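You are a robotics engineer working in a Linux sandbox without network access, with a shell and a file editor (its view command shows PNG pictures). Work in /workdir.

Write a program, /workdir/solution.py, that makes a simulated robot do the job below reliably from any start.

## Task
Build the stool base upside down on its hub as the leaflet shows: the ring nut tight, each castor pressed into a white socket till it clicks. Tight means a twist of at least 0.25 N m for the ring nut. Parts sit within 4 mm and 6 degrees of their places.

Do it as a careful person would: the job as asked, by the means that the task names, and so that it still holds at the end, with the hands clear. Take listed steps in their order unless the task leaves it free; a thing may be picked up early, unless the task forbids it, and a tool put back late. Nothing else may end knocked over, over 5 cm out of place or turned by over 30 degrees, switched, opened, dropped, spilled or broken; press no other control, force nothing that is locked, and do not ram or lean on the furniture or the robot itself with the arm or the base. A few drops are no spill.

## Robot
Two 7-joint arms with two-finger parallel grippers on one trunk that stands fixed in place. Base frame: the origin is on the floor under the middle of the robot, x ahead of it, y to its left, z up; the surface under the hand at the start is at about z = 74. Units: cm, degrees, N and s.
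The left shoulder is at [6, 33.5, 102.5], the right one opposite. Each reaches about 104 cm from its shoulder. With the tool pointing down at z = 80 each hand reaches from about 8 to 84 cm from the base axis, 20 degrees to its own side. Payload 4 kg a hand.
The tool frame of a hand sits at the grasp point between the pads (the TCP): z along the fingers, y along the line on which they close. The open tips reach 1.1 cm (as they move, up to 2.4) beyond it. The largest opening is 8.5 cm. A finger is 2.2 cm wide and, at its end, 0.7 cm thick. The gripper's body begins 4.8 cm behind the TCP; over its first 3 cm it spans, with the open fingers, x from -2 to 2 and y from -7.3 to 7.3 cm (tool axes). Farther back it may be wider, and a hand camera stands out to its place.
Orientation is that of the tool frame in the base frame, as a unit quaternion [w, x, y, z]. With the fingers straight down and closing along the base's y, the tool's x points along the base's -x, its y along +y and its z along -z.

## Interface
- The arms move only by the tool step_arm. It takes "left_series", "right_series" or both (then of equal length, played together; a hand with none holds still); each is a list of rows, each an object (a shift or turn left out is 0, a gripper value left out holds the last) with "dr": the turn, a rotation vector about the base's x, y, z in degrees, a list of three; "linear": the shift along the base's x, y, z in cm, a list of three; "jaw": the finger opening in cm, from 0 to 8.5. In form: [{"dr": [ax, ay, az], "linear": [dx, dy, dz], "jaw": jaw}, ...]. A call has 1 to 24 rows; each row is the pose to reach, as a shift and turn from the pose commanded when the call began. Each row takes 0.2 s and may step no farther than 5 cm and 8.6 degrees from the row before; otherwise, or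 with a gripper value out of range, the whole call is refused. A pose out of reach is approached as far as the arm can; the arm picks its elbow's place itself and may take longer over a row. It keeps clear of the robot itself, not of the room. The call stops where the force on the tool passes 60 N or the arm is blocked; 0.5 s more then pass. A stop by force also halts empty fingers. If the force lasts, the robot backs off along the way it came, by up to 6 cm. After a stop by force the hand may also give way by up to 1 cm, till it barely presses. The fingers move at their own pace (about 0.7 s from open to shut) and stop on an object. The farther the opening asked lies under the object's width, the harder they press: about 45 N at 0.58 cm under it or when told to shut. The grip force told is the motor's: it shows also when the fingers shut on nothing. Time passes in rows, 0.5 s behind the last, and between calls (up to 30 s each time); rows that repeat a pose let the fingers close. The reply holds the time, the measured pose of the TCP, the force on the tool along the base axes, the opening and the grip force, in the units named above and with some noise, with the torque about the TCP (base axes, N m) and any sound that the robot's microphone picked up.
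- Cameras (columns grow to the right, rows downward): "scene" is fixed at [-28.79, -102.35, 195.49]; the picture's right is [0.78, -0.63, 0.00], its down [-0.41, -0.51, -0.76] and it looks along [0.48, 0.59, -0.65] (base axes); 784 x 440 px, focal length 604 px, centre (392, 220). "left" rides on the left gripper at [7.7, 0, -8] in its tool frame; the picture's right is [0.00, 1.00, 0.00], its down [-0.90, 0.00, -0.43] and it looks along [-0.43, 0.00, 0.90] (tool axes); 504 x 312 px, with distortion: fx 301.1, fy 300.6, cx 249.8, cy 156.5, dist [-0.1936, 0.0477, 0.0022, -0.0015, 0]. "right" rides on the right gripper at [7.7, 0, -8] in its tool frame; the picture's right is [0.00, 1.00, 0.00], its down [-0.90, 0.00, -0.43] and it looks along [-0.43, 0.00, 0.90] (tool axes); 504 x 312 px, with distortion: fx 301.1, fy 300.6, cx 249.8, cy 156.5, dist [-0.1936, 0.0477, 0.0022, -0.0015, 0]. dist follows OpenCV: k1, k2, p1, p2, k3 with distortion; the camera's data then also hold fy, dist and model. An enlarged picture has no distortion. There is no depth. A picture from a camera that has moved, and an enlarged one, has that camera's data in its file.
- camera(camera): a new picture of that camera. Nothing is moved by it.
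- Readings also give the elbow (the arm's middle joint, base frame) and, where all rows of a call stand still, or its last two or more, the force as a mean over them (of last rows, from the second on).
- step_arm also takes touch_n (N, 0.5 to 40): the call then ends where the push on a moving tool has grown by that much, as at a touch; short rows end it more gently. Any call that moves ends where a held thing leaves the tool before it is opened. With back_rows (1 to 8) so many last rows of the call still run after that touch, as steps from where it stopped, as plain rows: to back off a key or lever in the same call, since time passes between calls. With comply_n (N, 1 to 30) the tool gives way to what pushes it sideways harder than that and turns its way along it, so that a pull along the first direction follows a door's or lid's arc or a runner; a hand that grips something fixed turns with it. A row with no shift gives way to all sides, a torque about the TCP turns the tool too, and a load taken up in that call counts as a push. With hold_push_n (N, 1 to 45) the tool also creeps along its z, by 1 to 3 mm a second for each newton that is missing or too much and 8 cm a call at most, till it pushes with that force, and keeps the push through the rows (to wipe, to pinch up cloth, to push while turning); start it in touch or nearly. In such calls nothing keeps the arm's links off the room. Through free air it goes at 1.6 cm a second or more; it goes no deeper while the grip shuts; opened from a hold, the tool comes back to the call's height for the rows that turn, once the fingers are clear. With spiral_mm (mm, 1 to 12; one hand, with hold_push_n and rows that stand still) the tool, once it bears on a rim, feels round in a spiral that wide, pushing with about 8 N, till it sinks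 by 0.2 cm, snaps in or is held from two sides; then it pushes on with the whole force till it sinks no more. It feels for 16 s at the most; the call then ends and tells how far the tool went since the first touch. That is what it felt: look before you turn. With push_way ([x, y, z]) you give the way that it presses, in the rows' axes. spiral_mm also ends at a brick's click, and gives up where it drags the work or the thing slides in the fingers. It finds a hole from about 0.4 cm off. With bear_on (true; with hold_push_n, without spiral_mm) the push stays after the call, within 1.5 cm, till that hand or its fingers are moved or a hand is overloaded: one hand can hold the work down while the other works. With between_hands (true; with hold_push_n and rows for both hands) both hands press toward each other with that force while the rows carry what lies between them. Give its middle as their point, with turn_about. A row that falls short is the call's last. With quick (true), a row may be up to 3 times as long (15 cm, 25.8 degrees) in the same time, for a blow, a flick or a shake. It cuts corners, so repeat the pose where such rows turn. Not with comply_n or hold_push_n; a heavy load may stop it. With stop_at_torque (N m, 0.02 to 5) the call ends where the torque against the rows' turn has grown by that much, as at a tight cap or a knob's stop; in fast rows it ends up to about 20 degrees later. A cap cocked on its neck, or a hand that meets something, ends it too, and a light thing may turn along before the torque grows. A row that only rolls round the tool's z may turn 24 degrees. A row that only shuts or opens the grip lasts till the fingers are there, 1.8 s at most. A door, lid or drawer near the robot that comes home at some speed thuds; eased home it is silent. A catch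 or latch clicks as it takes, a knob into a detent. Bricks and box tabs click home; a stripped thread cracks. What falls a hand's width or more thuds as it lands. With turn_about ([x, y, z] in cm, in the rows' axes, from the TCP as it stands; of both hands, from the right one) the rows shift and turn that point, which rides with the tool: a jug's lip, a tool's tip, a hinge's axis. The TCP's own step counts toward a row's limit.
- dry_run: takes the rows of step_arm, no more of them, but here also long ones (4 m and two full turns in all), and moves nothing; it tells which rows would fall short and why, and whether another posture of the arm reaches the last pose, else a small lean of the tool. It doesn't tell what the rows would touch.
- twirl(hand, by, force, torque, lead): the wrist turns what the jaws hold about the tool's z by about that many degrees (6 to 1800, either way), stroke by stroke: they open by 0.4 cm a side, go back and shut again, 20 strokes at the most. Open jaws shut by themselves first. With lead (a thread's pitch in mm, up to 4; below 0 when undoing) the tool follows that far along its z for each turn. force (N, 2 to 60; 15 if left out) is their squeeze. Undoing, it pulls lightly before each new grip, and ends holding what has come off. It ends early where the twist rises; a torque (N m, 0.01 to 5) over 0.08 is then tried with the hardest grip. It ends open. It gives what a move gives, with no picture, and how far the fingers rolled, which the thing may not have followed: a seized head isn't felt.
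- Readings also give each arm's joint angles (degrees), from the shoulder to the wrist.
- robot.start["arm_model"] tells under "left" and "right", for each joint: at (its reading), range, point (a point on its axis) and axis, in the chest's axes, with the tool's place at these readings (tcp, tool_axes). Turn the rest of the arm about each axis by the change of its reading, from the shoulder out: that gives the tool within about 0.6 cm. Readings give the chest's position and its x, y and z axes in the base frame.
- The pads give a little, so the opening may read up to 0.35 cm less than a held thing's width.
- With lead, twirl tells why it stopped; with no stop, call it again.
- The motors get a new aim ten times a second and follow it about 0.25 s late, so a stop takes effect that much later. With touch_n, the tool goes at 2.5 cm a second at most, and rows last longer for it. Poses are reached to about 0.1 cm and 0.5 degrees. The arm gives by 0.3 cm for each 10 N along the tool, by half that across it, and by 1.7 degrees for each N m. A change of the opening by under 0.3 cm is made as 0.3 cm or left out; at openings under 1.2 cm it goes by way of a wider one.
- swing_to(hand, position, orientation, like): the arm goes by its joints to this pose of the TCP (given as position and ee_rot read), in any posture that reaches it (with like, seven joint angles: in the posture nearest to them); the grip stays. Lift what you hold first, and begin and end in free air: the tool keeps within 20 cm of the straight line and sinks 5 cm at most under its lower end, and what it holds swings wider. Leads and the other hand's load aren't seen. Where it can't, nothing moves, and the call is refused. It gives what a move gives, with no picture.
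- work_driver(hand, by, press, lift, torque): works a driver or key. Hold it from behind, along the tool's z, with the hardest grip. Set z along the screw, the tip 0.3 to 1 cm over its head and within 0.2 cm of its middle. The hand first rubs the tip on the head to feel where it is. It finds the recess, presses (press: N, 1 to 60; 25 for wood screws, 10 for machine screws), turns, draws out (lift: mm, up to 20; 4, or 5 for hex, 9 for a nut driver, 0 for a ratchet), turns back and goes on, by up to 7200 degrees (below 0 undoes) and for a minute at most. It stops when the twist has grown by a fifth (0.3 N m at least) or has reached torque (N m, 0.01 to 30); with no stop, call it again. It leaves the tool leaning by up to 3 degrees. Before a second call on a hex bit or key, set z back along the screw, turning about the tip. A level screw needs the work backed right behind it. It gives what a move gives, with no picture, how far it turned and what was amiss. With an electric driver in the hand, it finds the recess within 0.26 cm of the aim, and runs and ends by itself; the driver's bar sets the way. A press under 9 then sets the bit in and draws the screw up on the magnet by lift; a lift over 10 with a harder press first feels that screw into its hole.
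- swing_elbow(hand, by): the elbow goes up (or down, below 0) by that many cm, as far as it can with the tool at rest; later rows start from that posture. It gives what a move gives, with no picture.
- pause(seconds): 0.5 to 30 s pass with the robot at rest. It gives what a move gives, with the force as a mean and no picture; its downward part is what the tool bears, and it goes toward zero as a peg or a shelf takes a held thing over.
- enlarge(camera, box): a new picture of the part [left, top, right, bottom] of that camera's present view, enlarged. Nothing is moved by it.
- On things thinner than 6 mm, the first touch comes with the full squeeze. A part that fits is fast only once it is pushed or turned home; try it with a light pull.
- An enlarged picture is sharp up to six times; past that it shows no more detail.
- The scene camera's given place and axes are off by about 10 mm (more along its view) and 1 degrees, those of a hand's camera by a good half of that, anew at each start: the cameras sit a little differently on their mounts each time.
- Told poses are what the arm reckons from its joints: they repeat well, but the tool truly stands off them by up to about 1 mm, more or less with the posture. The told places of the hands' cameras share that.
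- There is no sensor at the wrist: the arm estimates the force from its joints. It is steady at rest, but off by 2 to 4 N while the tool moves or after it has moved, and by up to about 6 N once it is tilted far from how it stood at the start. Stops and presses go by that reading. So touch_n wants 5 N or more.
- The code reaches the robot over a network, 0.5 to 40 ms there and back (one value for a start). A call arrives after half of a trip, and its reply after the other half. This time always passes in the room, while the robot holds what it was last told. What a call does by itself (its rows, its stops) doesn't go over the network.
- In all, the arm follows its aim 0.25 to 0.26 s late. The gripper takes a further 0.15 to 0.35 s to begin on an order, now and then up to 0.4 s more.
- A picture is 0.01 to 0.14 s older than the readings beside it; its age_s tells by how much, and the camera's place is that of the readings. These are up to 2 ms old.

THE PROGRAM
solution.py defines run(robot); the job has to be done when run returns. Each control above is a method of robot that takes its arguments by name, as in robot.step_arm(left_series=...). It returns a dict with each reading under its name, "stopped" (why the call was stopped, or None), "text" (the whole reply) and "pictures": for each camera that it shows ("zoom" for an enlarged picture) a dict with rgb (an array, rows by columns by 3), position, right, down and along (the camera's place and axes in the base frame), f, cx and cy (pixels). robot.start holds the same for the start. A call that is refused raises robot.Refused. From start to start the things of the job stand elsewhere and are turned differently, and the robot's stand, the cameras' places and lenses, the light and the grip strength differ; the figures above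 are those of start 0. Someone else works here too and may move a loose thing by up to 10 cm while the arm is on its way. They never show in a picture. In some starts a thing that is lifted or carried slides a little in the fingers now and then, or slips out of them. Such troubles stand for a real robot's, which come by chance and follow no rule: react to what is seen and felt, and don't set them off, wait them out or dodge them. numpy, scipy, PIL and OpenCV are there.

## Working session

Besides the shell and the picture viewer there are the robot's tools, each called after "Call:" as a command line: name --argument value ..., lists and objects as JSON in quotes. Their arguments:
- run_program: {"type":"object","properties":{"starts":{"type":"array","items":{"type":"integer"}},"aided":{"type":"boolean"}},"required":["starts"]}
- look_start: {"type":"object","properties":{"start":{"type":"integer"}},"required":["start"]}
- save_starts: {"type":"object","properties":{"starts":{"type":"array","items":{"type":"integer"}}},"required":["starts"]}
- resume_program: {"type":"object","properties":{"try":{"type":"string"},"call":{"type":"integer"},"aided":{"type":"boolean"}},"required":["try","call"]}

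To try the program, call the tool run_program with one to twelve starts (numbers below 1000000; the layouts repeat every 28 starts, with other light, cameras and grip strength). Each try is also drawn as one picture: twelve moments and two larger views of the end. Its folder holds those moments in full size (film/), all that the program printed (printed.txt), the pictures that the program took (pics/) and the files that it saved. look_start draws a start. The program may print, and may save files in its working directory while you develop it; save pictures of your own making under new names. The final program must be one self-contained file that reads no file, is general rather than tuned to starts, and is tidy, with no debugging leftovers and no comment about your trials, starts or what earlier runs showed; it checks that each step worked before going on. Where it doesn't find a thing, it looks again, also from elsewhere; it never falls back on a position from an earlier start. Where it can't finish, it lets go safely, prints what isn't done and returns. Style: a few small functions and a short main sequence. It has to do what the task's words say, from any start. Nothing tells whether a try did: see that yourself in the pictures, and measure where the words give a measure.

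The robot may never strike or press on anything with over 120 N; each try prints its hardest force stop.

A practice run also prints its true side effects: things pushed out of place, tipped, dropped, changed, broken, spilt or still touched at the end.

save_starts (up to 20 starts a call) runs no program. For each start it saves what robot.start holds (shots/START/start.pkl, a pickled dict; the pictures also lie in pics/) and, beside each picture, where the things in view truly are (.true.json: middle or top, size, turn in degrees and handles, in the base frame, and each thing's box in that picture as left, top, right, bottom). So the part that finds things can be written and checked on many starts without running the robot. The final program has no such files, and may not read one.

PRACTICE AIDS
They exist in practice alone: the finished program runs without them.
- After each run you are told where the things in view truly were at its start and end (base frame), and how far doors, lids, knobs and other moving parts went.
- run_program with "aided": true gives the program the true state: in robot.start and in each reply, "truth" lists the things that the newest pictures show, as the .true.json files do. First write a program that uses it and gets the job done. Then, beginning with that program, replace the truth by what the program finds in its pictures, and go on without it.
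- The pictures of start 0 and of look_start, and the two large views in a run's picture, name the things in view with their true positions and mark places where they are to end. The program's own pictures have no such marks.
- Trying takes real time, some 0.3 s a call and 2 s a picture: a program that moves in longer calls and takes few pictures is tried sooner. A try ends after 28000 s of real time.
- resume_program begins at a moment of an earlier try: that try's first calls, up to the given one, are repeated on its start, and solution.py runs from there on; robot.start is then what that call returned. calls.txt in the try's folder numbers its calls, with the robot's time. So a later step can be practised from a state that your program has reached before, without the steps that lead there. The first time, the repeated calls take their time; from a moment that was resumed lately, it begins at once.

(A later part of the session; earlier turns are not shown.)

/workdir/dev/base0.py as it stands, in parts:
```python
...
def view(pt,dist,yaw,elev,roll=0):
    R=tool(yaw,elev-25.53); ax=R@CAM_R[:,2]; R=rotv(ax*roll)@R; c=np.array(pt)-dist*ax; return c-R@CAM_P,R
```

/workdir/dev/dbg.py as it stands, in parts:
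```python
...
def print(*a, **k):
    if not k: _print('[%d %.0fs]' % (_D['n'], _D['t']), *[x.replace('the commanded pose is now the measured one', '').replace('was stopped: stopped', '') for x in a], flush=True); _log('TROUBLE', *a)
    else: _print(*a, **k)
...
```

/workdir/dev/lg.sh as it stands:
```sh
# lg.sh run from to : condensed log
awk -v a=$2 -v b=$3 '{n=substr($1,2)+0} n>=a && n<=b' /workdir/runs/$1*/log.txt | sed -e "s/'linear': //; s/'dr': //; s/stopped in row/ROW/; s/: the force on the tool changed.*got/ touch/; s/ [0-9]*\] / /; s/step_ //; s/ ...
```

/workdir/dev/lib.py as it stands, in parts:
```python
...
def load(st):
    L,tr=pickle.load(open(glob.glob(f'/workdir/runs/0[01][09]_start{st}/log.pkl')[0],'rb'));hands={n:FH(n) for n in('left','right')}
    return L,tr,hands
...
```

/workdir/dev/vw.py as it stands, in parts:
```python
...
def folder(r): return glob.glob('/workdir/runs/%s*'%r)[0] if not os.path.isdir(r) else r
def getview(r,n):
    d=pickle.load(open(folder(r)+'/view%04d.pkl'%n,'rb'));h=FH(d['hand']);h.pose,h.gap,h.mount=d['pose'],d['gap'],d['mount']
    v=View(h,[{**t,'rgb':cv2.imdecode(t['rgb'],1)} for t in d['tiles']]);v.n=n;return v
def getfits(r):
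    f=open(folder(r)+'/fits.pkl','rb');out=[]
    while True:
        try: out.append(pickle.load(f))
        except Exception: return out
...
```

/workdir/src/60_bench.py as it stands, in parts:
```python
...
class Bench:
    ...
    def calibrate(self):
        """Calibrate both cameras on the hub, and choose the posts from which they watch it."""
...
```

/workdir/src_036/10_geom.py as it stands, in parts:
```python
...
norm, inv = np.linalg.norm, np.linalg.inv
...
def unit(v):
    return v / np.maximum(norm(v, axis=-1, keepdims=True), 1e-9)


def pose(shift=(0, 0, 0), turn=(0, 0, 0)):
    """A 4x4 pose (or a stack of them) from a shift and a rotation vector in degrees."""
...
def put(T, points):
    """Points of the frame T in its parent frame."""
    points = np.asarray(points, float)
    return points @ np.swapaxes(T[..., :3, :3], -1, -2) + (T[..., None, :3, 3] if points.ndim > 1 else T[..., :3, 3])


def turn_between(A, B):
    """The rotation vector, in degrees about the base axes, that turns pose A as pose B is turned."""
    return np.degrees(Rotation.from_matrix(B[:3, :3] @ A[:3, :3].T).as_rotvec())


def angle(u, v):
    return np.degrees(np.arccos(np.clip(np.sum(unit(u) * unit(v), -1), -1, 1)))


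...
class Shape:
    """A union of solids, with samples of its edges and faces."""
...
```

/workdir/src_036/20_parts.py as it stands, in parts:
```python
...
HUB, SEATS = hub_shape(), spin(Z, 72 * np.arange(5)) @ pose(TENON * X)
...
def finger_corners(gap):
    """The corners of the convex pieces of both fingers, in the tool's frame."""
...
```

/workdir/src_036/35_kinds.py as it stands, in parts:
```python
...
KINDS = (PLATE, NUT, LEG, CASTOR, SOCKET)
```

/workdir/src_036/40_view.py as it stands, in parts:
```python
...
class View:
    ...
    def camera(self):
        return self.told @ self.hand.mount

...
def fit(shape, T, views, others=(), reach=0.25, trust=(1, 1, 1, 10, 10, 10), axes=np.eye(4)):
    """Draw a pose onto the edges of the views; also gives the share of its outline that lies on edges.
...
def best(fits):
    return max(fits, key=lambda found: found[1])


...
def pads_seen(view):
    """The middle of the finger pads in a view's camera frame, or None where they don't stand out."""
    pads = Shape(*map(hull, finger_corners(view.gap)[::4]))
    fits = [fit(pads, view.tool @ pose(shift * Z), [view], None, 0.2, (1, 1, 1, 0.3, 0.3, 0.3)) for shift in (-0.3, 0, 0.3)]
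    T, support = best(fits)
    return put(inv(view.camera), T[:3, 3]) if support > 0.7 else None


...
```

```bash
cd /workdir/dev; cat > t_cal2.py <<'E'
from vw import *
r=sys.argv[1]
F=[f for f in getfits(r) if f['who']=='hub_near' and f['views'][0][0]>7]
hands={}
sight=[]
for n in sorted({f['views'][0][0] for f in F}):
    f=max((f for f in F if f['views'][0][0]==n),key=lambda f:f['sup'])
    v=getview(r,n); v.hand=hands.setdefault(v.hand.name,v.hand); sight.append((v,f['T'],f['sup']))
S=pickle.load(open(sorted(glob.glob(folder(r)+'/state*.pkl'))[0],'rb'))
def padfits(view):
    pads = Shape(*map(hull, finger_corners(view.gap)[::4]))
    return [fit(pads, view.tool @ pose(shift * Z), [view], None, 0.2, (1, 1, 1, 0.3, 0.3, 0.3)) for shift in (-0.9,-0.6,-0.3, 0, 0.3,0.6,0.9)]
for v,T,s in sight:
    print(v.n,v.hand.name,'%.2f'%s,'|',*['%.2f %s'%(sup,(inv(v.tool)@P)[:3,3]) for P,sup in padfits(v)])
for keep in (sight,sight[:-1]):
    for h in hands.values(): h.mount=np.eye(4)
    hub=calibrate(pose((67.44,11.53,79.75)),[(v,T) for v,T,s in keep]); print('hub',hub[:3,3],[(h.mount[:3,3],turn_between(pose(),h.mount)) for h in hands.values()])
    for v,T,s in keep:
        P=v.told@v.hand.mount@inv(v.told)@T; print('   ',v.n,(P-hub)[:3,3],turn_between(hub,P))
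E
python t_cal2.py 038_start80;python t_cal2.py 038_start76
```

```text
13 left 0.93 | 0.17 [-0.03  0.01 -0.92] 0.21 [-0.02  0.01 -0.58] 0.18 [-0.    0.03 -0.33] 0.16 [-0.01  0.02  0.01] 0.13 [-0.02  0.01  0.23] 0.12 [0.01 0.04 0.64] 0.11 [-0.01  0.01  0.84]
19 left 0.92 | 0.19 [-0.04  0.02 -0.9 ] 0.18 [-0.05  0.01 -0.61] 0.17 [-0.05  0.01 -0.32] 0.15 [-0.06  0.01 -0.  ] 0.16 [-0.04  0.01  0.28] 0.17 [-0.05  0.02  0.63] 0.18 [-0.04  0.01  0.91]
25 left 0.81 | 0.26 [-0.03 -0.01 -0.85] 0.22 [-0.03 -0.   -0.59] 0.20 [-0.    0.02 -0.32] 0.24 [-0.04 -0.02  0.01] 0.22 [-0.03 -0.01  0.31] 0.20 [-0.01  0.02  0.59] 0.20 [-0.01  0.    0.88]
32 right 0.93 | 0.16 [ 0.03  0.01 -0.95] 0.15 [ 0.01  0.01 -0.6 ] 0.19 [ 0.05 -0.01 -0.35] 0.13 [ 0.02  0.01 -0.04] 0.15 [0.03 0.02 0.28] 0.12 [0.03 0.01 0.57] 0.14 [ 0.08 -0.01  0.86]
39 right 0.84 | 0.21 [-0.02  0.01 -0.94] 0.22 [ 0.    0.02 -0.62] 0.22 [ 0.    0.02 -0.31] 0.21 [-0.04 -0.01  0.01] 0.17 [-0.03 -0.    0.34] 0.21 [-0.    0.02  0.54] 0.17 [-0.02  0.01  0.94]
46 right 0.55 | 0.34 [-0.04 -0.01 -0.94] 0.27 [-0.03 -0.01 -0.56] 0.31 [-0.02 -0.01 -0.28] 0.39 [-0.03  0.    0.04] 0.37 [-0.02 -0.01  0.32] 0.32 [-0.02 -0.01  0.59] 0.30 [-0.01 -0.01  0.92]
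hub [67.4  11.98 79.65] [(array([-0.57,  0.25,  0.09]), array([-0.02,  0.2 ,  0.98])), (array([ 0.64,  0.32, -0.04]), array([-0.67, -0.59, -0.36]))]
    13 [-0.02 -0.    0.  ] [-0.12 -0.11 -0.  ]
    19 [ 0.05 -0.05  0.02] [-0.13  0.01 -0.01]
    25 [-0.14 -0.03 -0.06] [-0.23  0.04 -0.02]
    32 [-0.    0.06  0.11] [ 0.07 -0.33 -0.11]
    39 [-0.02 -0.04  0.03] [-0.32 -0.   -0.11]
    46 [ 0.24  0.27 -0.56] [ 1.51 -2.54  0.56]
hub [67.47 11.96 79.14] [(array([-0.54,  0.06,  0.58]), array([-0.03,  0.18,  1.15])), (array([0.61, 0.02, 0.51]), array([-0.94, -0.54, -0.25]))]
    13 [ 0.02 -0.03  0.01] [-0.12 -0.1   0.  ]
    19 [ 0.01 -0.04  0.  ] [-0.14 -0.03  0.  ]
    25 [-0.02 -0.07 -0.03] [-0.15 -0.    0.02]
    32 [0.02 0.12 0.04] [-0.09 -0.1  -0.04]
    39 [-0.03  0.12 -0.02] [-0.03  0.01  0.01]
13 left 0.93 | 0.17 [ 0.01 -0.02 -0.89] 0.14 [ 0.04 -0.04 -0.54] 0.18 [ 0.03 -0.04 -0.23] 0.19 [-0.05  0.02  0.08] 0.26 [ 0.03 -0.05  0.26] 0.17 [ 0.03 -0.04  0.58] 0.22 [-0.03 -0.    0.84]
19 left 0.90 | 0.16 [-0.02 -0.03 -0.84] 0.13 [-0.04 -0.02 -0.51] 0.19 [-0.02 -0.03 -0.27] 0.20 [-0.09  0.01  0.07] 0.20 [-0.05 -0.02  0.32] 0.22 [-0.08 -0.    0.68] 0.26 [-0.1   0.01  0.89]
25 left 0.80 | 0.12 [ 0.01 -0.03 -0.88] 0.13 [-0.01 -0.02 -0.5 ] 0.16 [ 0.01 -0.04 -0.28] 0.18 [-0.06  0.01  0.05] 0.24 [-0.03 -0.01  0.34] 0.21 [-0.02 -0.02  0.63] 0.26 [-0.05 -0.01  0.85]
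32 right 0.91 | 0.21 [ 0.01 -0.06 -0.95] 0.19 [ 0.01 -0.05 -0.6 ] 0.23 [ 0.06 -0.02 -0.35] 0.22 [ 0.07 -0.    0.04] 0.25 [ 0.07 -0.    0.23] 0.17 [ 0.04 -0.01  0.56] 0.15 [ 0.04 -0.02  0.87]
39 right 0.86 | 0.27 [-0.    0.02 -0.91] 0.29 [-0.03  0.01 -0.53] 0.33 [ 0.    0.03 -0.34] 0.26 [-0.03  0.01  0.01] 0.27 [-0.04 -0.    0.27] 0.24 [-0.03  0.01  0.62] 0.19 [-0.04  0.    0.91]
46 right 0.84 | 0.49 [ 0.03  0.08 -0.93] 0.51 [ 0.03  0.08 -0.52] 0.58 [ 0.03  0.08 -0.33] 0.52 [ 0.03  0.08 -0.02] 0.26 [-0.01  0.04  0.27] 0.42 [0.03 0.08 0.57] 0.32 [0.05 0.04 0.84]
hub [67.55 12.04 79.1 ] [(array([ 0.27,  0.39, -0.65]), array([0.28, 0.1 , 1.  ])), (array([-0.17, -0.08,  0.15]), array([ 0.24, -0.21, -0.12]))]
    13 [-0.08  0.01 -0.01] [0.  0.1 0. ]
    19 [-0.03  0.01 -0.03] [-0.18  0.03  0.04]
    25 [-0.07  0.03 -0.08] [0.03 0.02 0.08]
    32 [ 0.1  -0.1   0.05] [-0.18 -0.03 -0.02]
    39 [ 0.08  0.01 -0.  ] [ 0.14 -0.11  0.05]
    46 [ 0.02 -0.    0.08] [-0.39  0.49 -0.2 ]
hub [67.54 12.04 79.07] [(array([ 0.26,  0.38, -0.63]), array([0.29, 0.14, 0.88])), (array([-0.22, -0.04,  0.17]), array([ 0.31, -0.23, -0.21]))]
    13 [-0.06  0.01  0.  ] [-0.01  0.1  -0.01]
    19 [-0.02  0.   -0.02] [-0.18  0.04  0.03]
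    25 [-0.06  0.02 -0.07] [-0.02  0.05  0.06]
    32 [ 0.07 -0.05  0.06] [-0.12 -0.08 -0.06]
    39 [0.15 0.01 0.02] [ 0.06 -0.15 -0.02]
```

```bash
cd /workdir/dev; cat > t_cal3.py <<'E'
from vw import *
for d in sorted(glob.glob('/workdir/runs/03[0-9]_start*')+glob.glob('/workdir/runs/02[4-9]_start*')):
    if not os.path.exists(d+'/fits.pkl') or not glob.glob(d+'/state*.pkl'): continue
    F=[f for f in getfits(d) if f['who']=='hub_near']
    if not F: continue
    ns=sorted({f['views'][0][0] for f in F})
    S=pickle.load(open(sorted(glob.glob(d+'/state*.pkl'))[0],'rb'))
    print(d[-13:],' '.join('%.2f'%max(f['sup'] for f in F if f['views'][0][0]==n) for n in ns),S['hub'][:3,3],*[x[:3,3] for x in S['drifts']])
E
python t_cal3.py
```

```text
ns/024_start1 0.83 0.93 0.89 0.82 0.95 0.84 0.80 [67.49 11.99 79.01] [ 0.03 -0.01 -0.01] [-0.04 -0.04 -0.04]
s/024_start10 0.83 0.92 0.88 0.87 0.92 0.86 0.82 [67.44 12.03 79.07] [-0.   -0.03 -0.02] [ 0.07 -0.01  0.05]
s/024_start11 0.89 0.90 0.86 0.80 0.89 0.87 0.81 [67.42 -3.03 79.03] [ 0.21 -0.    0.07] [-0.06  0.04  0.1 ]
ns/024_start3 0.85 0.93 0.87 0.65 0.93 0.89 0.79 [67.53  2.01 79.01] [-0.04 -0.14 -0.  ] [0.14 0.12 0.09]
ns/024_start4 0.83 0.92 0.87 0.80 0.92 0.90 0.81 [67.48 -3.05 79.  ] [ 0.09 -0.09  0.01] [-0.05  0.16  0.04]
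ns/024_start5 0.81 0.88 0.87 0.84 0.93 0.86 0.82 [67.53 -2.89 79.1 ] [ 0.03 -0.11  0.04] [0.09 0.11 0.02]
ns/024_start8 0.89 0.93 0.92 0.81 0.90 0.88 0.84 [67.44 11.97 78.96] [ 0.04 -0.06 -0.05] [-0.06  0.01 -0.04]
ns/024_start9 0.80 0.86 0.89 0.84 0.89 0.84 0.84 [67.46 12.   79.06] [-0.03 -0.07 -0.01] [ 0.06 -0.02  0.03]
ns/025_start0 0.90 0.93 0.89 0.79 0.94 0.86 0.82 [67.49  6.98 79.03] [ 0.   -0.11  0.09] [-0.01  0.12 -0.05]
s/025_start12 0.90 0.94 0.90 0.83 0.93 0.84 0.77 [67.46  7.03 78.99] [-0.   -0.05  0.01] [0.05 0.04 0.01]
s/025_start13 0.81 0.80 0.83 0.80 0.91 0.87 0.82 [67.5   2.06 79.  ] [ 0.09 -0.07  0.15] [-0.02  0.05 -0.01]
s/025_start14 0.82 0.93 0.91 0.81 0.88 0.86 0.85 [67.45 12.07 79.02] [ 0.   -0.12  0.06] [ 0.02  0.05 -0.06]
ns/025_start2 0.72 0.85 0.87 0.84 0.85 0.87 0.85 [67.46  2.16 79.02] [-0.01  0.06  0.02] [ 0.11  0.04 -0.05]
ns/025_start5 0.82 0.89 0.88 0.86 0.93 0.86 0.84 [67.53 -2.89 79.11] [ 0.02 -0.12  0.08] [0.05 0.15 0.01]
ns/025_start6 0.84 0.92 0.87 0.78 0.92 0.84 0.82 [67.55 11.98 79.04] [-0.07 -0.08  0.05] [ 0.09  0.11 -0.05]
ns/025_start7 0.88 0.94 0.91 0.81 0.86 0.84 0.81 [67.44 12.07 79.01] [ 0.03 -0.03  0.05] [0.08 0.1  0.05]
s/026_start13 0.90 0.91 0.77 0.79 0.92 0.88 0.81 [67.5   2.03 79.01] [ 0.1  -0.08  0.14] [-0.04  0.05 -0.01]
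s/026_start15 0.85 0.94 0.83 0.80 0.79 0.89 0.81 [67.57 -7.99 78.99] [ 0.05 -0.03 -0.01] [-0.1   0.19  0.08]
s/026_start16 0.81 0.93 0.88 0.82 0.92 0.88 0.81 [67.4  12.09 79.03] [-0.06  0.01  0.04] [ 0.14  0.04 -0.03]
s/026_start17 0.83 0.92 0.90 0.82 0.78 0.85 0.82 [67.51 12.16 79.01] [0.02 0.05 0.02] [0.02 0.02 0.01]
s/026_start18 0.88 0.95 0.89 0.79 0.84 0.82 0.85 [67.61 12.13 78.95] [-0.02 -0.1   0.01] [-0.02  0.13 -0.02]
s/026_start19 0.87 0.93 0.90 0.86 0.93 0.88 0.85 [67.45 12.01 79.  ] [-0.02 -0.07 -0.06] [ 0.04  0.06 -0.06]
s/026_start31 0.94 0.93 0.85 0.78 0.92 0.89 0.79 [67.45  2.06 78.98] [-0.01  0.04  0.1 ] [0.05 0.1  0.08]
s/026_start32 0.87 0.93 0.87 0.78 0.92 0.92 0.80 [67.55 -3.09 78.93] [ 0.06 -0.01 -0.04] [-0.03  0.16  0.08]
s/026_start36 0.83 0.92 0.89 0.84 0.89 0.86 0.83 [67.61 12.02 79.03] [ 0.05 -0.13  0.05] [-0.02  0.16 -0.07]
s/030_start37 0.86 0.93 0.91 0.81 0.93 0.86 0.83 [67.47 12.05 79.01] [ 0.11 -0.04  0.06] [-0.11  0.08 -0.01]
s/030_start38 0.77 0.90 0.89 0.85 0.85 0.84 0.83 [67.45 12.01 79.05] [-0.   -0.06 -0.04] [ 0.    0.18 -0.01]
s/030_start39 0.80 0.92 0.85 0.83 0.90 0.91 0.82 [67.5  -2.95 79.  ] [-0.02 -0.08  0.  ] [ 0.11  0.1  -0.01]
s/030_start40 0.90 0.94 0.89 0.80 0.85 0.87 0.84 [67.47  7.   78.99] [ 0.04 -0.06 -0.  ] [ 0.1   0.03 -0.02]
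s/030_start41 0.77 0.91 0.84 0.82 0.91 0.82 0.78 [67.49  1.96 78.98] [ 0.09 -0.09  0.07] [-0.    0.08  0.16]
s/030_start42 0.89 0.92 0.93 0.82 0.93 0.83 0.80 [67.48 12.02 78.97] [ 0.07 -0.15  0.04] [ 0.02  0.11 -0.01]
s/030_start43 0.78 0.92 0.82 0.81 0.91 0.91 0.81 [67.53 -7.99 79.02] [ 0.02 -0.05 -0.04] [-0.06  0.12  0.08]
s/030_start44 0.83 0.78 0.89 0.84 0.93 0.86 0.80 [67.45 12.05 78.93] [ 0.02 -0.01  0.05] [-0.04  0.04  0.  ]
s/030_start45 0.80 0.92 0.89 0.78 0.91 0.85 0.83 [67.44 11.97 79.  ] [-0.07 -0.06  0.01] [ 0.03  0.03 -0.03]
s/030_start46 0.88 0.77 0.90 0.81 0.93 0.82 0.83 [67.5  11.97 78.94] [-0.02 -0.06  0.02] [-0.05  0.07  0.02]
s/035_start21 0.87 0.93 0.90 0.82 0.91 0.85 0.81 [67.45 12.   79.02] [ 0.01 -0.11  0.03] [ 0.02  0.1  -0.01]
s/035_start23 0.84 0.92 0.93 0.82 0.93 0.83 0.81 [67.54 12.02 79.02] [ 0.1  -0.06 -0.04] [-0.03  0.14  0.01]
s/035_start26 0.86 0.94 0.87 0.85 0.96 0.87 0.82 [67.53  1.9  79.06] [ 0.11 -0.06 -0.01] [-0.05  0.11  0.1 ]
s/035_start51 0.83 0.91 0.90 0.82 0.89 0.83 0.81 [67.44 12.01 78.95] [ 0.07  0.02 -0.03] [0.06 0.06 0.03]
s/035_start54 0.94 0.94 0.85 0.84 0.90 0.90 0.82 [67.53  1.99 78.97] [ 0.01 -0.05  0.05] [ 0.02  0.11 -0.05]
s/036_start18 0.87 0.81 0.90 0.79 0.95 0.83 0.82 [67.62 12.15 78.91] [ 0.03 -0.1   0.01] [0.02 0.09 0.  ]
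s/036_start21 0.87 0.93 0.90 0.83 0.90 0.85 0.81 [67.44 12.02 79.  ] [ 0.05 -0.07  0.03] [0.   0.13 0.01]
s/036_start23 0.84 0.93 0.93 0.83 0.92 0.84 0.81 [67.53 12.01 79.03] [ 0.06 -0.1  -0.04] [ 0.02  0.09 -0.03]
s/036_start26 0.95 0.95 0.86 0.82 0.97 0.75 0.84 [67.54  1.91 79.04] [ 0.04 -0.09 -0.02] [-0.15  0.15  0.12]
ns/036_start5 0.85 0.90 0.88 0.85 0.91 0.86 0.82 [67.53 -2.88 79.13] [-0.03 -0.06 -0.01] [0.09 0.14 0.03]
s/036_start51 0.80 0.75 0.90 0.81 0.90 0.85 0.85 [67.43 12.01 78.94] [-0.1  -0.01 -0.08] [0.02 0.01 0.  ]
s/036_start54 0.93 0.94 0.85 0.85 0.91 0.90 0.85 [67.5   2.   79.01] [ 0.04 -0.06  0.05] [-0.    0.12 -0.13]
ns/036_start6 0.84 0.92 0.88 0.79 0.92 0.86 0.81 [67.55 11.99 79.02] [-0.07 -0.11  0.04] [0.08 0.13 0.01]
s/037_start56 0.86 0.93 0.90 0.83 0.89 0.86 0.78 [67.56  7.04 79.05] [ 0.03 -0.12  0.08] [0.02 0.03 0.07]
s/037_start57 0.85 0.93 0.91 0.85 0.92 0.83 0.79 [67.48 11.98 79.02] [ 0.09 -0.07 -0.04] [-0.1   0.19 -0.02]
s/037_start58 0.79 0.90 0.89 0.84 0.71 0.88 0.82 [67.44  2.04 79.03] [ 0.05 -0.05  0.16] [-0.    0.18  0.02]
s/037_start60 0.77 0.91 0.88 0.84 0.76 0.90 0.84 [67.43 -3.08 78.99] [ 0.05 -0.06 -0.05] [-0.07  0.23  0.06]
s/037_start63 0.89 0.93 0.89 0.83 0.92 0.83 0.78 [67.46 12.07 79.02] [ 0.   -0.07  0.02] [0.04 0.05 0.03]
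s/037_start64 0.85 0.93 0.88 0.79 0.94 0.87 0.83 [67.52 12.12 79.05] [-0.   -0.08  0.09] [ 0.11  0.14 -0.05]
s/037_start65 0.86 0.94 0.89 0.80 0.91 0.85 0.79 [67.48 12.02 78.99] [ 0.05 -0.04  0.  ] [0.05 0.07 0.11]
s/037_start66 0.88 0.94 0.90 0.81 0.89 0.85 0.82 [67.48 12.09 79.02] [ 0.04 -0.1   0.11] [ 0.07  0.07 -0.04]
s/037_start67 0.84 0.92 0.87 0.83 0.93 0.91 0.85 [67.43 -2.98 78.96] [ 0.08  0.01 -0.03] [-0.06  0.09  0.05]
s/037_start68 0.91 0.93 0.89 0.79 0.94 0.85 0.81 [67.53  7.05 78.93] [-0.01 -0.1   0.07] [-0.05  0.09 -0.03]
s/037_start69 0.92 0.92 0.89 0.82 0.89 0.86 0.78 [67.44  2.08 79.01] [-0.08 -0.03  0.01] [0.05 0.07 0.03]
s/037_start87 0.81 0.91 0.90 0.81 0.80 0.87 0.79 [67.47  1.99 78.98] [ 0.   -0.11 -0.05] [-0.07  0.13  0.07]
s/038_start63 0.88 0.93 0.90 0.82 0.92 0.83 0.78 [67.47 12.08 79.  ] [ 0.02 -0.04  0.01] [0.01 0.05 0.04]
s/038_start68 0.94 0.93 0.91 0.81 0.94 0.85 0.80 [67.53  7.04 78.93] [-0.   -0.09  0.06] [-0.04  0.06 -0.03]
s/038_start70 0.87 0.93 0.91 0.79 0.91 0.82 0.78 [67.52 11.98 78.97] [ 0.02 -0.06  0.02] [-0.02  0.09  0.02]
s/038_start71 0.79 0.93 0.82 0.80 0.93 0.78 0.84 [67.45 -8.03 79.03] [ 0.   -0.03  0.03] [0.07 0.08 0.04]
s/038_start72 0.81 0.91 0.88 0.82 0.92 0.84 0.80 [67.43 12.05 79.02] [ 0.01 -0.07  0.03] [0.12 0.04 0.03]
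s/038_start73 0.87 0.94 0.87 0.84 0.93 0.83 0.80 [67.47 11.97 79.03] [-0.05 -0.05 -0.01] [0.12 0.11 0.08]
s/038_start75 0.84 0.94 0.90 0.81 0.92 0.86 0.83 [67.51 12.04 78.92] [ 0.03 -0.1   0.14] [ 0.04  0.03 -0.07]
s/038_start76 0.87 0.93 0.90 0.80 0.91 0.86 0.84 [67.55 12.04 79.11] [-0.   -0.12  0.1 ] [-0.07  0.16  0.01]
s/038_start78 0.88 0.87 0.91 0.81 0.90 0.81 0.80 [67.53 12.03 79.04] [-0.02 -0.15  0.04] [0.11 0.07 0.02]
s/038_start80 0.87 0.93 0.92 0.81 0.93 0.84 0.55 [67.4  11.98 79.65] [ 0.1  -0.31  0.08] [0.05 0.44 0.31]
s/038_start81 0.87 0.93 0.90 0.82 0.93 0.84 0.82 [67.43 11.99 79.03] [0.03 0.01 0.04] [ 0.   -0.09 -0.08]
s/038_start83 0.86 0.92 0.90 0.81 0.90 0.87 0.72 [67.54  7.07 79.03] [ 0.03 -0.06 -0.02] [-0.02  0.24  0.05]
```

```bash
cd /workdir/dev; cat ../runs/038_start76/printed.txt | cut -c1-200 | head -30; bash lg.sh 038_start76 300 420 200 | grep -v "track\|fit \|swing\| l [0-9]* {\| r [0-9]* {" | head -60
```

```text
[101 200s 409] survey [67.55 12.04 79.11] r[0.  0.  0.2] [1, 1, 5, 4, 5] drift [-0.   -0.12  0.1 ] [-0.07  0.16  0.01]
[666 815s] fit_leg: no leg could be picked up
[1039 1339s] fit_leg: no leg could be picked up
[1412 1871s] fit_leg: no leg could be picked up
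[1789 2401s] fit_leg: no leg could be picked up
[2170 2932s] fit_leg: no leg could be picked up
[2542 3435s] fit_leg: no leg could be picked up
[2657 3601s] run:1842 run:1745 persist:1729 fit_leg:1671 _dfetch:1819 fetch:1545 <genexpr>:1545 g:1803 set_aside:1527 put_down:1474 go:1154 travel:1057 reach:984 move:974 step:962 _dcall:1769 Keyboard
[2657 3601s 4936] end [0, 0, 4, 0, 0] aside llllllllllllllllllllllllllllllllllllllllllllllllllllllllllllll presses None
[309 401s aside socket False [68.88 7.93 76.3 ]
[309 401s FETCH leg
[309 401s aside socket False [68.88 7.93 76.3 ]
[341 460s aside leg True [58.5 32.94 76.95]
[341 460s aside socket False [68.88 7.93 76.3 ]
[378 502s aside leg True [58.45 33.05 76.97]
[378 502s aside socket False [68.88 7.93 76.3 ]
[414 541s aside leg True [58.49 32.94 76.95]
[414 541s aside socket False [68.88 7.93 76.3 ]
```

```bash
cd /workdir/dev; grep -n "spot socket\|spot castor" ../runs/038_start76/log.txt | cut -c1-420 | head; ls ../runs/038_start76 | grep -v "view\|state"; grep -i "socket" ../runs/038_start76/printed.txt | head; ls ../shots/20; python - <<'E'
import json,glob
for f in glob.glob('/workdir/shots/20/pics/*scene*.true.json')+glob.glob('/workdir/shots/20/*scene*.true.json'):
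    d=json.load(open(f))
    print(f); 
    for t in (d if isinstance(d,list) else d.get('things',d)): print(str(t)[:200])
E
```

```text
40:[96 163s 366] spot castor 59s [(array([ 68.31, -23.19,  77.29]), 97), (array([ 80.56, -37.36,  76.33]), 63), (array([ 45.73, -24.31,  76.27]), 103), (array([ 52.85, -37.43,  76.29]), 97)]
41:[96 163s 374] spot socket 8s [(array([ 78.76, -25.24,  76.41]), 0), (array([ 64.2, -19.4,  76.5]), 0), (array([ 77.73, -18.56,  76.45]), 0), (array([ 62.19, -35.88,  75.68]), 0), (array([68.88,  7.93, 76.3 ]), 72)]
386:[688 858s 1433] spot castor 8s [(array([ 68.31, -23.19,  77.29]), 97), (array([ 80.56, -37.36,  76.33]), 63), (array([ 45.73, -24.31,  76.27]), 103), (array([ 52.85, -37.43,  76.29]), 97)]
387:[688 858s 1433] spot socket 0s [(array([ 78.76, -25.24,  76.41]), 0), (array([ 64.2, -19.4,  76.5]), 0), (array([ 77.73, -18.56,  76.45]), 0), (array([ 62.19, -35.88,  75.68]), 0), (array([68.88,  7.93, 76.3 ]), 72)]
603:[1061 1376s 2166] spot castor 5s [(array([ 68.31, -23.19,  77.29]), 97), (array([ 80.56, -37.36,  76.33]), 63), (array([ 45.73, -24.31,  76.27]), 103), (array([ 52.85, -37.43,  76.29]), 97)]
604:[1061 1376s 2166] spot socket 0s [(array([ 78.76, -25.24,  76.41]), 0), (array([ 64.2, -19.4,  76.5]), 0), (array([ 77.73, -18.56,  76.45]), 0), (array([ 62.19, -35.88,  75.68]), 0), (array([68.88,  7.93, 76.3 ]), 72)]
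817:[1434 1909s 2882] spot castor 3s [(array([ 68.31, -23.19,  77.29]), 97), (array([ 80.56, -37.36,  76.33]), 63), (array([ 45.73, -24.31,  76.27]), 103), (array([ 52.85, -37.43,  76.29]), 97)]
818:[1434 1909s 2882] spot socket 0s [(array([ 78.76, -25.24,  76.41]), 0), (array([ 64.2, -19.4,  76.5]), 0), (array([ 77.73, -18.56,  76.45]), 0), (array([ 62.19, -35.88,  75.68]), 0), (array([68.88,  7.93, 76.3 ]), 72)]
1033:[1811 2435s 3553] spot castor 6s [(array([ 68.31, -23.19,  77.29]), 97), (array([ 80.56, -37.36,  76.33]), 63), (array([ 45.73, -24.31,  76.27]), 103), (array([ 52.85, -37.43,  76.29]), 97)]
1034:[1811 2435s 3553] spot socket 0s [(array([ 78.76, -25.24,  76.41]), 0), (array([ 64.2, -19.4,  76.5]), 0), (array([ 77.73, -18.56,  76.45]), 0), (array([ 62.19, -35.88,  75.68]), 0), (array([68.88,  7.93, 76.3 ]), 72)]
calls.txt
film
film.png
fits.pkl
log.txt
pics
printed.txt
solution.py
pics
start.pkl
/workdir/shots/20/pics/000_scene.true.json
{'name': 'stool leg', 'centre': [50.2, 44.8, 77.8], 'size': [17.5, 3.0, 5.8], 'yaw': 90.0, 'tilt': 0, 'foot_top_z': [74.9, 80.7], 'box': [306, 317, 391, 397]}
{'name': 'white socket', 'centre': [64.0, -19.4, 76.1], 'size': [2.3, 2.2, 2.4], 'yaw': 87.0, 'tilt': 0, 'foot_top_z': [74.9, 77.3], 'box': [476, 160, 486, 172]}
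{'name': 'stool leg', 'centre': [56.3, 44.8, 77.8], 'size': [17.5, 3.0, 5.8], 'yaw': 90.0, 'tilt': 0, 'foot_top_z': [74.9, 80.7], 'box': [277, 301, 363, 375]}
{'name': 'white socket', 'centre': [78.6, -25.2, 76.1], 'size': [2.3, 2.2, 2.4], 'yaw': -135.0, 'tilt': 0, 'foot_top_z': [74.9, 77.3], 'box': [441, 134, 449, 145]}
{'name': 'stool leg', 'centre': [62.4, 44.8, 77.8], 'size': [17.5, 3.0, 5.8], 'yaw': 90.0, 'tilt': 0, 'foot_top_z': [74.9, 80.7], 'box': [251, 285, 338, 354]}
{'name': 'white socket', 'centre': [77.6, -18.6, 76.1], 'size': [2.3, 2.2, 2.4], 'yaw': 118.0, 'tilt': 0, 'foot_top_z': [74.9, 77.3], 'box': [430, 144, 439, 156]}
{'name': 'stool leg', 'centre': [68.5, 44.8, 77.8], 'size': [17.5, 3.0, 5.8], 'yaw': 90.0, 'tilt': 0, 'foot_top_z': [74.9, 80.7], 'box': [226, 270, 314, 335]}
{'name': 'white socket', 'centre': [62.0, -35.9, 75.2], 'size': [2.3, 2.2, 2.4], 'yaw': -153.0, 'tilt': 0, 'foot_top_z': [74.0, 76.4], 'box': [514, 140, 523, 149]}
{'name': 'stool leg', 'centre': [82.0, 40.8, 76.8], 'size': [17.5, 3.0, 5.8], 'yaw': 0.0, 'tilt': 11, 'foot_top_z': [72.2, 81.4], 'box': [209, 236, 279, 289]}
{'name': 'white socket', 'centre': [66.9, -3.6, 76.1], 'size': [2.3, 2.2, 2.4], 'yaw': 7.0, 'tilt': 0, 'foot_top_z': [74.9, 77.3], 'box': [431, 183, 441, 196]}
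{'name': 'clamp plate', 'centre': [54.5, -12.8, 75.4], 'size': [10.0, 10.0, 1.1], 'yaw': -90.0, 'tilt': 0, 'foot_top_z': [74.9, 76.0], 'box': [479, 183, 522, 208]}
{'name': 'stool castor', 'centre': [45.4, -22.8, 76.0], 'size': [4.2, 4.2, 6.6], 'yaw': -84.0, 'tilt': 95, 'foot_top_z': [73.6, 78.4], 'box': [546, 173, 570, 197]}
{'name': 'stool castor', 'centre': [53.9, -37.5, 76.0], 'size': [4.2, 4.2, 6.6], 'yaw': 172.0, 'tilt': 95, 'foot_top_z': [73.6, 78.4], 'box': [536, 143, 564, 160]}
{'name': 'stool castor', 'centre': [79.9, -36.1, 76.1], 'size': [4.2, 4.2, 6.6], 'yaw': -77.0, 'tilt': 98, 'foot_top_z': [73.5, 78.7], 'box': [454, 114, 472, 133]}
{'name': 'stool castor', 'centre': [68.2, -24.5, 76.9], 'size': [4.2, 4.2, 6.6], 'yaw': 91.0, 'tilt': 95, 'foot_top_z': [74.5, 79.3], 'box': [464, 143, 485, 161]}
{'name': 'stool castor', 'centre': [52.6, -27.4, 77.5], 'size': [4.2, 4.2, 6.6], 'yaw': -110.0, 'tilt': 76, 'foot_top_z': [73.8, 81.1], 'box': [523, 154, 553, 175]}
```

```bash
cd /workdir/dev; cat > t_ghost.py <<'E'
from vw import *
import json
NM={'leg':'stool leg','socket':'white socket','plate':'clamp plate','castor':'stool castor'}
for d in sorted(glob.glob('/workdir/runs/03[0-9]_start*')+glob.glob('/workdir/runs/026_start*')):
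    if not glob.glob(d+'/state*.pkl'): continue
    st=int(d.split('start')[1])%28
    tr=[]
    for f in glob.glob('/workdir/shots/%d/pics/*.true.json'%st):
        j=json.load(open(f)); tr+=j if isinstance(j,list) else j.get('things',j)
    S=pickle.load(open(sorted(glob.glob(d+'/state*.pkl'))[0],'rb'))
    out=[]
    for p in S['parts']:
        if p['kind'] not in NM: continue
        k=next(k for k in KINDS if k.name==p['kind']); m=put(p['pose'],k.shape.middle)
        ds=[norm(np.array(t['centre'])[:2]-m[:2]) for t in tr if t['name']==NM[p['kind']]]
        if min(ds+[99])>2.5: out.append('%s %s rel %s t%d (true n=%d)'%(p['kind'],m.round(1),(m-S['hub'][:3,3]).round(1),angle(p['pose'][:3,2],Z),len({tuple(t['centre']) for t in tr if t['name']==NM[p['kind']]})))
    n=[sum(p['kind']==k.name for p in S['parts']) for k in KINDS]
    if out or n!=[1,1,5,5,5]: print(d.split('/')[-1],n,*out,sep=' | ')
E
python t_ghost.py; cat ../src/35_kinds.py | head -60
```

```text
030_start42 | [1, 1, 5, 5, 4]
035_start23 | [1, 1, 5, 5, 4]
035_start51 | [1, 1, 5, 5, 4]
036_start23 | [1, 1, 5, 5, 4]
036_start26 | [1, 1, 5, 4, 5]
036_start51 | [1, 1, 5, 5, 4]
037_start58 | [1, 1, 5, 4, 5]
037_start63 | [1, 1, 5, 4, 5]
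038_start76 | [1, 1, 5, 4, 5] | socket [68.9  7.9 76.3] rel [ 1.3 -4.1 -2.8] t72 (true n=5)
038_start80 | [1, 1, 5, 4, 5]
038_start83 | [1, 1, 5, 4, 5]
# ---------------------------------------------------------------- the kinds of parts

def resting(shape, tilts, yaw_step):
    """A shape in each tilt at every yaw, with its middle over the origin and its lowest point on it."""
    turns = (spin(Z, np.arange(0, 360, yaw_step))[:, None] @ np.array(tilts)).reshape(-1, 4, 4)
    shifts = -put(turns, shape.middle)
    shifts[:, 2] = -put(turns, shape.edges[::3, :3])[..., 2].min(1)
    return pose(shifts) @ turns


Grip = namedtuple("Grip", "pose held width opening cost firm")    # the tool in the part's frame, before and after it shuts


def grips(at, width, bite, headings, leans, cost=0.0, per_lean=0.0, firm=True, turn=np.eye(4), skew=0):
    """Grips across a point of a part, with the finger tips a bite beyond it; only firm ones do for fitting it.

    A grip with a skew about x rolls the part square as it shuts."""
    for heading, lean in product(headings, leans):
        T = turn @ tool_pose((0, 0, 0), heading, lean) @ pose((bite - tip_reach(width)) * Z)
        yield Grip(pose(at, skew * X) @ T, pose(at) @ T, width, width + PLAY + 0.04 * abs(skew), cost + per_lean * abs(lean), firm)


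def leg_grips():
    for x, z, width, cost in ((3.8, -0.9, 3.0, 0), (6.3, -0.5, 2.9, 0.5), (9.5, 0.1, 2.65, 2)):
        for heading in (0, 180):
            yield from grips((x, 0, z), width, 1.3, [heading], LEANS, cost + heading / 360, 0.02)
        for skew in (-28, -20, -10, 10, 20, 28):
            yield from grips((x, 0, z + 0.2), width, 1.1, [0, 180], LEANS, cost + 1 + abs(skew) / 4, 0.02, skew=skew)
        for skew, bite in ((0, 0.2), (-12, 0), (12, 0), (-22, -0.3), (22, -0.3)):
            yield from grips((x, 0, z), width, bite, [0, 180], LEANS, cost + abs(skew) / 3, 0.02, False, spin(X, 180), skew)
    yield from grips(BOSS - 1.2 * Z, 3.1, 0.9, range(0, 360, 15), LEANS, 9, 0.02, False)
    for (x, z, width, slope), roll in product(((3.6, -1.6, 3.4, 4), (9.5, -0.4, 3.1, 13), (12, 0.15, 2.95, 13)), (-90, 90)):
        for skew, bite in ((0, 0.7), (-10, 0.7), (10, 0.7), (-18, 0.55), (18, 0.55), (-26, 0.4), (26, 0.4)):
            yield from grips((x, 0, z), width, bite, [0, 180], LEANS, abs(skew) / 3, 0.02, False, spin(Y, -slope) @ spin(X, roll), skew)


def castor_grips():
    all_round = range(-180, 180, 8)
    yield from grips(WHEEL, 4.3, 1.3, [0, 180], all_round)
    yield from grips(WHEEL, 4.3, 0.6, [0, 180], all_round, 1.5)
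    yield from grips(WHEEL, 4.3, -0.5, [0, 180], all_round[::2], 3, firm=False)
    yield from grips(WHEEL, 4.0, 1.6, [90, 270], range(-120, 121, 15), 3)
    for side, roll in product((-1, 1), range(0, 180, 15)):
        yield from grips(WHEEL + 1.7 * side * Y, 4.0, 0.6, [90, 270], all_round[::3], 5, 0, False, spin(Y, roll))


def socket_grips():
    yield from grips((0, 0, 0.2), 2.3, 0.55, ROUND, LEANS, 0, 0.02)
    yield from grips((0, 0, 0.2), 2.3, 0.3, ROUND, [-50, -35, 35, 50], 2.5)
    yield from grips((0, 0, 0.2), 2.3, 0.4, ROUND, [side * lean for side in (-1, 1) for lean in range(65, 126, 15)], 3, firm=False)
    yield from grips((0, 0, -1.2), 1.6, 0.15, ROUND, [-135, -122, -110, 110, 122, 135], 4, firm=False)
    yield from grips((0, 0, -0.8), 2.4, 0.3, [0, 180], range(-60, 61, 15), 4, firm=False, turn=spin(X, -90))


class Kind:
    """A kind of part: its colour against the board's, how it may lie, be put down and be gripped, and where it belongs."""

    def __init__(self, name, count, shape, tolerance, colour, rests, stands, grips, seats, base=None, rise=1.6, tilt=3, least=0.55, drop=0):
        self.name, self.count, self.shape, self.tolerance = name, count, shape, tolerance
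        self.seats, self.base = seats, base         # its poses in the frame of the hub, or of a part of another kind
```

```bash
cd /workdir/dev; cat > t_cal4.py <<'E'
from vw import *
def refit(view,T,s):
    ray=unit(T[:3,3]-view.camera[:3,3])
    U=pose(T[:3,3],turn_between(pose(),T)*Z)
    return best([(T,s)]+[fit(HUB,pose(d*ray)@U,[view]) for d in (-0.8,-0.4,0,0.4,0.8)])
runs=sorted(glob.glob('/workdir/runs/03[0-9]_start*')+glob.glob('/workdir/runs/024_start*'))
for d in runs[int(sys.argv[1])::2]:
    if not os.path.exists(d+'/fits.pkl') or not glob.glob(d+'/state*.pkl'): continue
    F=[f for f in getfits(d) if f['who']=='hub_near']
    ns=sorted({f['views'][0][0] for f in F})
    hands={};A=[];B=[];t=time.time()
    for n in ns[1:7]:
        f=max((f for f in F if f['views'][0][0]==n),key=lambda f:f['sup'])
        v=getview(d,n); v.hand=hands.setdefault(v.hand.name,v.hand); A.append((v,f['T'],f['sup'])); B.append((v,*refit(v,f['T'],f['sup'])))
    f=max((f for f in F if f['views'][0][0]==ns[0]),key=lambda f:f['sup']);h0=pose(f['T'][:3,3],turn_between(pose(),f['T'])*Z)
    out=[]
    for S in (A,B):
        for h in hands.values(): h.mount=np.eye(4)
        hub=calibrate(h0,[(v,T) for v,T,s in S])
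        res=[norm((v.told@v.hand.mount@inv(v.told)@T-hub)[:3,3]) for v,T,s in S]
        out.append('%s z%+.2f res %.2f'%(' '.join('%.2f'%s for _,_,s in S),hub[2,3]-79.04,max(res)))
    print(d.split('/')[-1][2:],*out,'pads',sum(pads_seen(v) is not None for v,_,_ in B),sep=' | ',flush=True)
E
python t_cal4.py 0 > /tmp/c0 & python t_cal4.py 1 > /tmp/c1; wait; sort /tmp/c0 /tmp/c1
```

```text
0_start37 | 0.93 0.91 0.81 0.93 0.86 0.83 z-0.03 res 0.09 | 0.93 0.91 0.81 0.93 0.87 0.85 z-0.02 res 0.09 | pads | 5
0_start38 | 0.90 0.89 0.85 0.85 0.84 0.83 z+0.01 res 0.13 | 0.90 0.89 0.85 0.90 0.84 0.84 z+0.03 res 0.10 | pads | 5
0_start39 | 0.92 0.85 0.83 0.90 0.91 0.82 z-0.04 res 0.12 | 0.92 0.85 0.84 0.90 0.91 0.82 z-0.03 res 0.12 | pads | 5
0_start40 | 0.94 0.89 0.80 0.85 0.87 0.84 z-0.05 res 0.09 | 0.94 0.89 0.80 0.85 0.88 0.84 z-0.05 res 0.09 | pads | 6
0_start41 | 0.91 0.84 0.82 0.91 0.82 0.78 z-0.06 res 0.14 | 0.91 0.84 0.82 0.91 0.82 0.78 z-0.06 res 0.13 | pads | 3
0_start42 | 0.92 0.93 0.82 0.93 0.83 0.80 z-0.07 res 0.09 | 0.92 0.93 0.82 0.93 0.84 0.83 z-0.07 res 0.09 | pads | 5
0_start43 | 0.92 0.82 0.81 0.91 0.91 0.81 z-0.02 res 0.06 | 0.93 0.82 0.83 0.91 0.92 0.81 z-0.03 res 0.07 | pads | 6
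0_start44 | 0.78 0.89 0.84 0.93 0.86 0.80 z-0.12 res 0.11 | 0.93 0.89 0.84 0.93 0.86 0.82 z-0.05 res 0.08 | pads | 4
0_start45 | 0.92 0.89 0.78 0.91 0.85 0.83 z-0.03 res 0.22 | 0.92 0.89 0.78 0.91 0.87 0.83 z-0.04 res 0.22 | pads | 5
0_start46 | 0.77 0.90 0.81 0.93 0.82 0.83 z-0.13 res 0.11 | 0.95 0.90 0.82 0.93 0.85 0.85 z-0.01 res 0.13 | pads | 5
4_start1 | 0.93 0.89 0.82 0.95 0.84 0.80 z-0.05 res 0.14 | 0.93 0.90 0.83 0.95 0.85 0.82 z-0.03 res 0.15 | pads | 5
4_start10 | 0.92 0.88 0.87 0.92 0.86 0.82 z+0.03 res 0.08 | 0.92 0.88 0.87 0.92 0.86 0.82 z+0.03 res 0.07 | pads | 4
4_start11 | 0.90 0.86 0.80 0.89 0.87 0.81 z-0.02 res 0.08 | 0.91 0.86 0.80 0.89 0.87 0.81 z-0.02 res 0.08 | pads | 3
4_start3 | 0.93 0.87 0.65 0.93 0.89 0.79 z-0.05 res 0.27 | 0.93 0.88 0.79 0.93 0.89 0.82 z-0.01 res 0.18 | pads | 5
4_start4 | 0.92 0.87 0.80 0.92 0.90 0.81 z-0.04 res 0.11 | 0.92 0.87 0.80 0.92 0.90 0.83 z-0.03 res 0.12 | pads | 4
4_start5 | 0.88 0.87 0.84 0.93 0.86 0.82 z+0.06 res 0.14 | 0.88 0.87 0.87 0.93 0.87 0.82 z+0.07 res 0.14 | pads | 4
4_start8 | 0.93 0.92 0.81 0.90 0.88 0.84 z-0.08 res 0.09 | 0.93 0.92 0.81 0.91 0.88 0.84 z-0.08 res 0.08 | pads | 6
4_start9 | 0.86 0.89 0.84 0.89 0.84 0.84 z+0.02 res 0.16 | 0.86 0.89 0.84 0.89 0.84 0.84 z+0.02 res 0.16 | pads | 5
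5_start21 | 0.93 0.90 0.82 0.91 0.85 0.81 z-0.02 res 0.15 | 0.94 0.91 0.84 0.91 0.86 0.81 z-0.04 res 0.14 | pads | 4
5_start23 | 0.92 0.93 0.82 0.93 0.83 0.81 z-0.03 res 0.03 | 0.93 0.93 0.84 0.93 0.85 0.83 z+0.00 res 0.05 | pads | 5
5_start26 | 0.94 0.87 0.85 0.96 0.87 0.82 z+0.02 res 0.17 | 0.94 0.88 0.85 0.96 0.87 0.83 z+0.03 res 0.17 | pads | 5
5_start51 | 0.91 0.90 0.82 0.89 0.83 0.81 z-0.09 res 0.10 | 0.91 0.90 0.83 0.89 0.86 0.84 z-0.09 res 0.10 | pads | 4
5_start54 | 0.94 0.85 0.84 0.90 0.90 0.82 z-0.07 res 0.10 | 0.94 0.85 0.84 0.90 0.91 0.85 z-0.03 res 0.10 | pads | 5
6_start18 | 0.81 0.90 0.79 0.95 0.83 0.82 z-0.13 res 0.15 | 0.95 0.90 0.81 0.95 0.83 0.83 z-0.12 res 0.12 | pads | 5
6_start21 | 0.93 0.90 0.83 0.90 0.85 0.81 z-0.04 res 0.10 | 0.93 0.91 0.84 0.90 0.85 0.82 z-0.02 res 0.10 | pads | 4
6_start23 | 0.93 0.93 0.83 0.92 0.84 0.81 z-0.02 res 0.03 | 0.93 0.93 0.84 0.92 0.85 0.83 z+0.02 res 0.05 | pads | 6
6_start26 | 0.95 0.86 0.82 0.97 0.75 0.84 z-0.00 res 0.17 | 0.95 0.87 0.85 0.97 0.88 0.84 z+0.02 res 0.16 | pads | 5
6_start5 | 0.90 0.88 0.85 0.91 0.86 0.82 z+0.09 res 0.13 | 0.90 0.88 0.87 0.91 0.87 0.83 z+0.08 res 0.13 | pads | 4
6_start51 | 0.75 0.90 0.81 0.90 0.85 0.85 z-0.10 res 0.07 | 0.91 0.91 0.83 0.90 0.86 0.85 z-0.09 res 0.07 | pads | 4
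6_start54 | 0.94 0.85 0.85 0.91 0.90 0.85 z-0.03 res 0.13 | 0.94 0.85 0.85 0.91 0.92 0.85 z-0.03 res 0.13 | pads | 5
6_start6 | 0.92 0.88 0.79 0.92 0.86 0.81 z-0.02 res 0.13 | 0.93 0.88 0.79 0.92 0.87 0.82 z-0.01 res 0.09 | pads | 5
7_start56 | 0.93 0.90 0.83 0.89 0.86 0.78 z+0.01 res 0.09 | 0.94 0.90 0.83 0.89 0.86 0.81 z+0.02 res 0.07 | pads | 5
7_start57 | 0.93 0.91 0.85 0.92 0.83 0.79 z-0.02 res 0.17 | 0.93 0.91 0.86 0.92 0.86 0.82 z-0.00 res 0.15 | pads | 5
7_start58 | 0.90 0.89 0.84 0.71 0.88 0.82 z-0.01 res 0.11 | 0.90 0.89 0.84 0.92 0.88 0.84 z-0.04 res 0.11 | pads | 4
7_start60 | 0.91 0.88 0.84 0.76 0.90 0.84 z-0.05 res 0.10 | 0.91 0.88 0.84 0.91 0.91 0.84 z-0.04 res 0.13 | pads | 5
7_start63 | 0.93 0.89 0.83 0.92 0.83 0.78 z-0.02 res 0.06 | 0.93 0.90 0.86 0.93 0.85 0.78 z-0.03 res 0.05 | pads | 5
7_start64 | 0.93 0.88 0.79 0.94 0.87 0.83 z+0.01 res 0.16 | 0.93 0.88 0.80 0.94 0.87 0.85 z+0.00 res 0.16 | pads | 4
7_start65 | 0.94 0.89 0.80 0.91 0.85 0.79 z-0.05 res 0.14 | 0.94 0.89 0.83 0.92 0.85 0.80 z-0.04 res 0.13 | pads | 5
7_start66 | 0.94 0.90 0.81 0.89 0.85 0.82 z-0.04 res 0.08 | 0.94 0.90 0.82 0.90 0.86 0.82 z-0.01 res 0.08 | pads | 5
7_start67 | 0.92 0.87 0.83 0.93 0.91 0.85 z-0.08 res 0.11 | 0.92 0.88 0.83 0.93 0.91 0.85 z-0.08 res 0.10 | pads | 4
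7_start68 | 0.93 0.89 0.79 0.94 0.85 0.81 z-0.11 res 0.22 | 0.94 0.89 0.80 0.94 0.86 0.81 z-0.10 res 0.22 | pads | 4
7_start69 | 0.92 0.89 0.82 0.89 0.86 0.78 z-0.03 res 0.17 | 0.92 0.89 0.83 0.89 0.86 0.78 z-0.02 res 0.17 | pads | 3
7_start87 | 0.91 0.90 0.81 0.80 0.87 0.79 z-0.06 res 0.13 | 0.91 0.90 0.83 0.91 0.88 0.79 z-0.05 res 0.15 | pads | 4
8_start63 | 0.93 0.90 0.82 0.92 0.83 0.78 z-0.04 res 0.04 | 0.94 0.90 0.86 0.93 0.84 0.79 z-0.03 res 0.04 | pads | 5
8_start68 | 0.93 0.91 0.81 0.94 0.85 0.80 z-0.10 res 0.23 | 0.93 0.91 0.82 0.94 0.85 0.80 z-0.10 res 0.23 | pads | 4
8_start70 | 0.93 0.91 0.79 0.91 0.82 0.78 z-0.07 res 0.19 | 0.93 0.91 0.81 0.91 0.82 0.79 z-0.08 res 0.19 | pads | 4
8_start71 | 0.93 0.82 0.80 0.93 0.78 0.84 z-0.01 res 0.10 | 0.93 0.82 0.81 0.93 0.91 0.84 z+0.02 res 0.06 | pads | 5
8_start72 | 0.91 0.88 0.82 0.92 0.84 0.80 z-0.02 res 0.11 | 0.91 0.88 0.82 0.92 0.84 0.80 z-0.02 res 0.11 | pads | 5
8_start73 | 0.94 0.87 0.84 0.93 0.83 0.80 z-0.01 res 0.10 | 0.94 0.87 0.84 0.93 0.84 0.80 z-0.00 res 0.10 | pads | 4
8_start75 | 0.94 0.90 0.81 0.92 0.86 0.83 z-0.12 res 0.18 | 0.94 0.90 0.85 0.92 0.86 0.83 z-0.12 res 0.17 | pads | 4
8_start76 | 0.93 0.90 0.80 0.91 0.86 0.84 z+0.06 res 0.15 | 0.93 0.90 0.81 0.91 0.86 0.84 z+0.06 res 0.15 | pads | 5
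8_start78 | 0.87 0.91 0.81 0.90 0.81 0.80 z-0.00 res 0.05 | 0.93 0.91 0.85 0.90 0.81 0.81 z+0.03 res 0.07 | pads | 4
8_start80 | 0.93 0.92 0.81 0.93 0.84 0.55 z+0.61 res 0.66 | 0.93 0.92 0.82 0.93 0.86 0.79 z+0.09 res 0.17 | pads | 5
8_start81 | 0.93 0.90 0.82 0.93 0.84 0.82 z-0.01 res 0.15 | 0.93 0.90 0.82 0.93 0.84 0.82 z-0.01 res 0.15 | pads | 5
8_start83 | 0.92 0.90 0.81 0.90 0.87 0.72 z-0.01 res 0.10 | 0.92 0.90 0.84 0.90 0.87 0.81 z+0.01 res 0.09 | pads | 5
```

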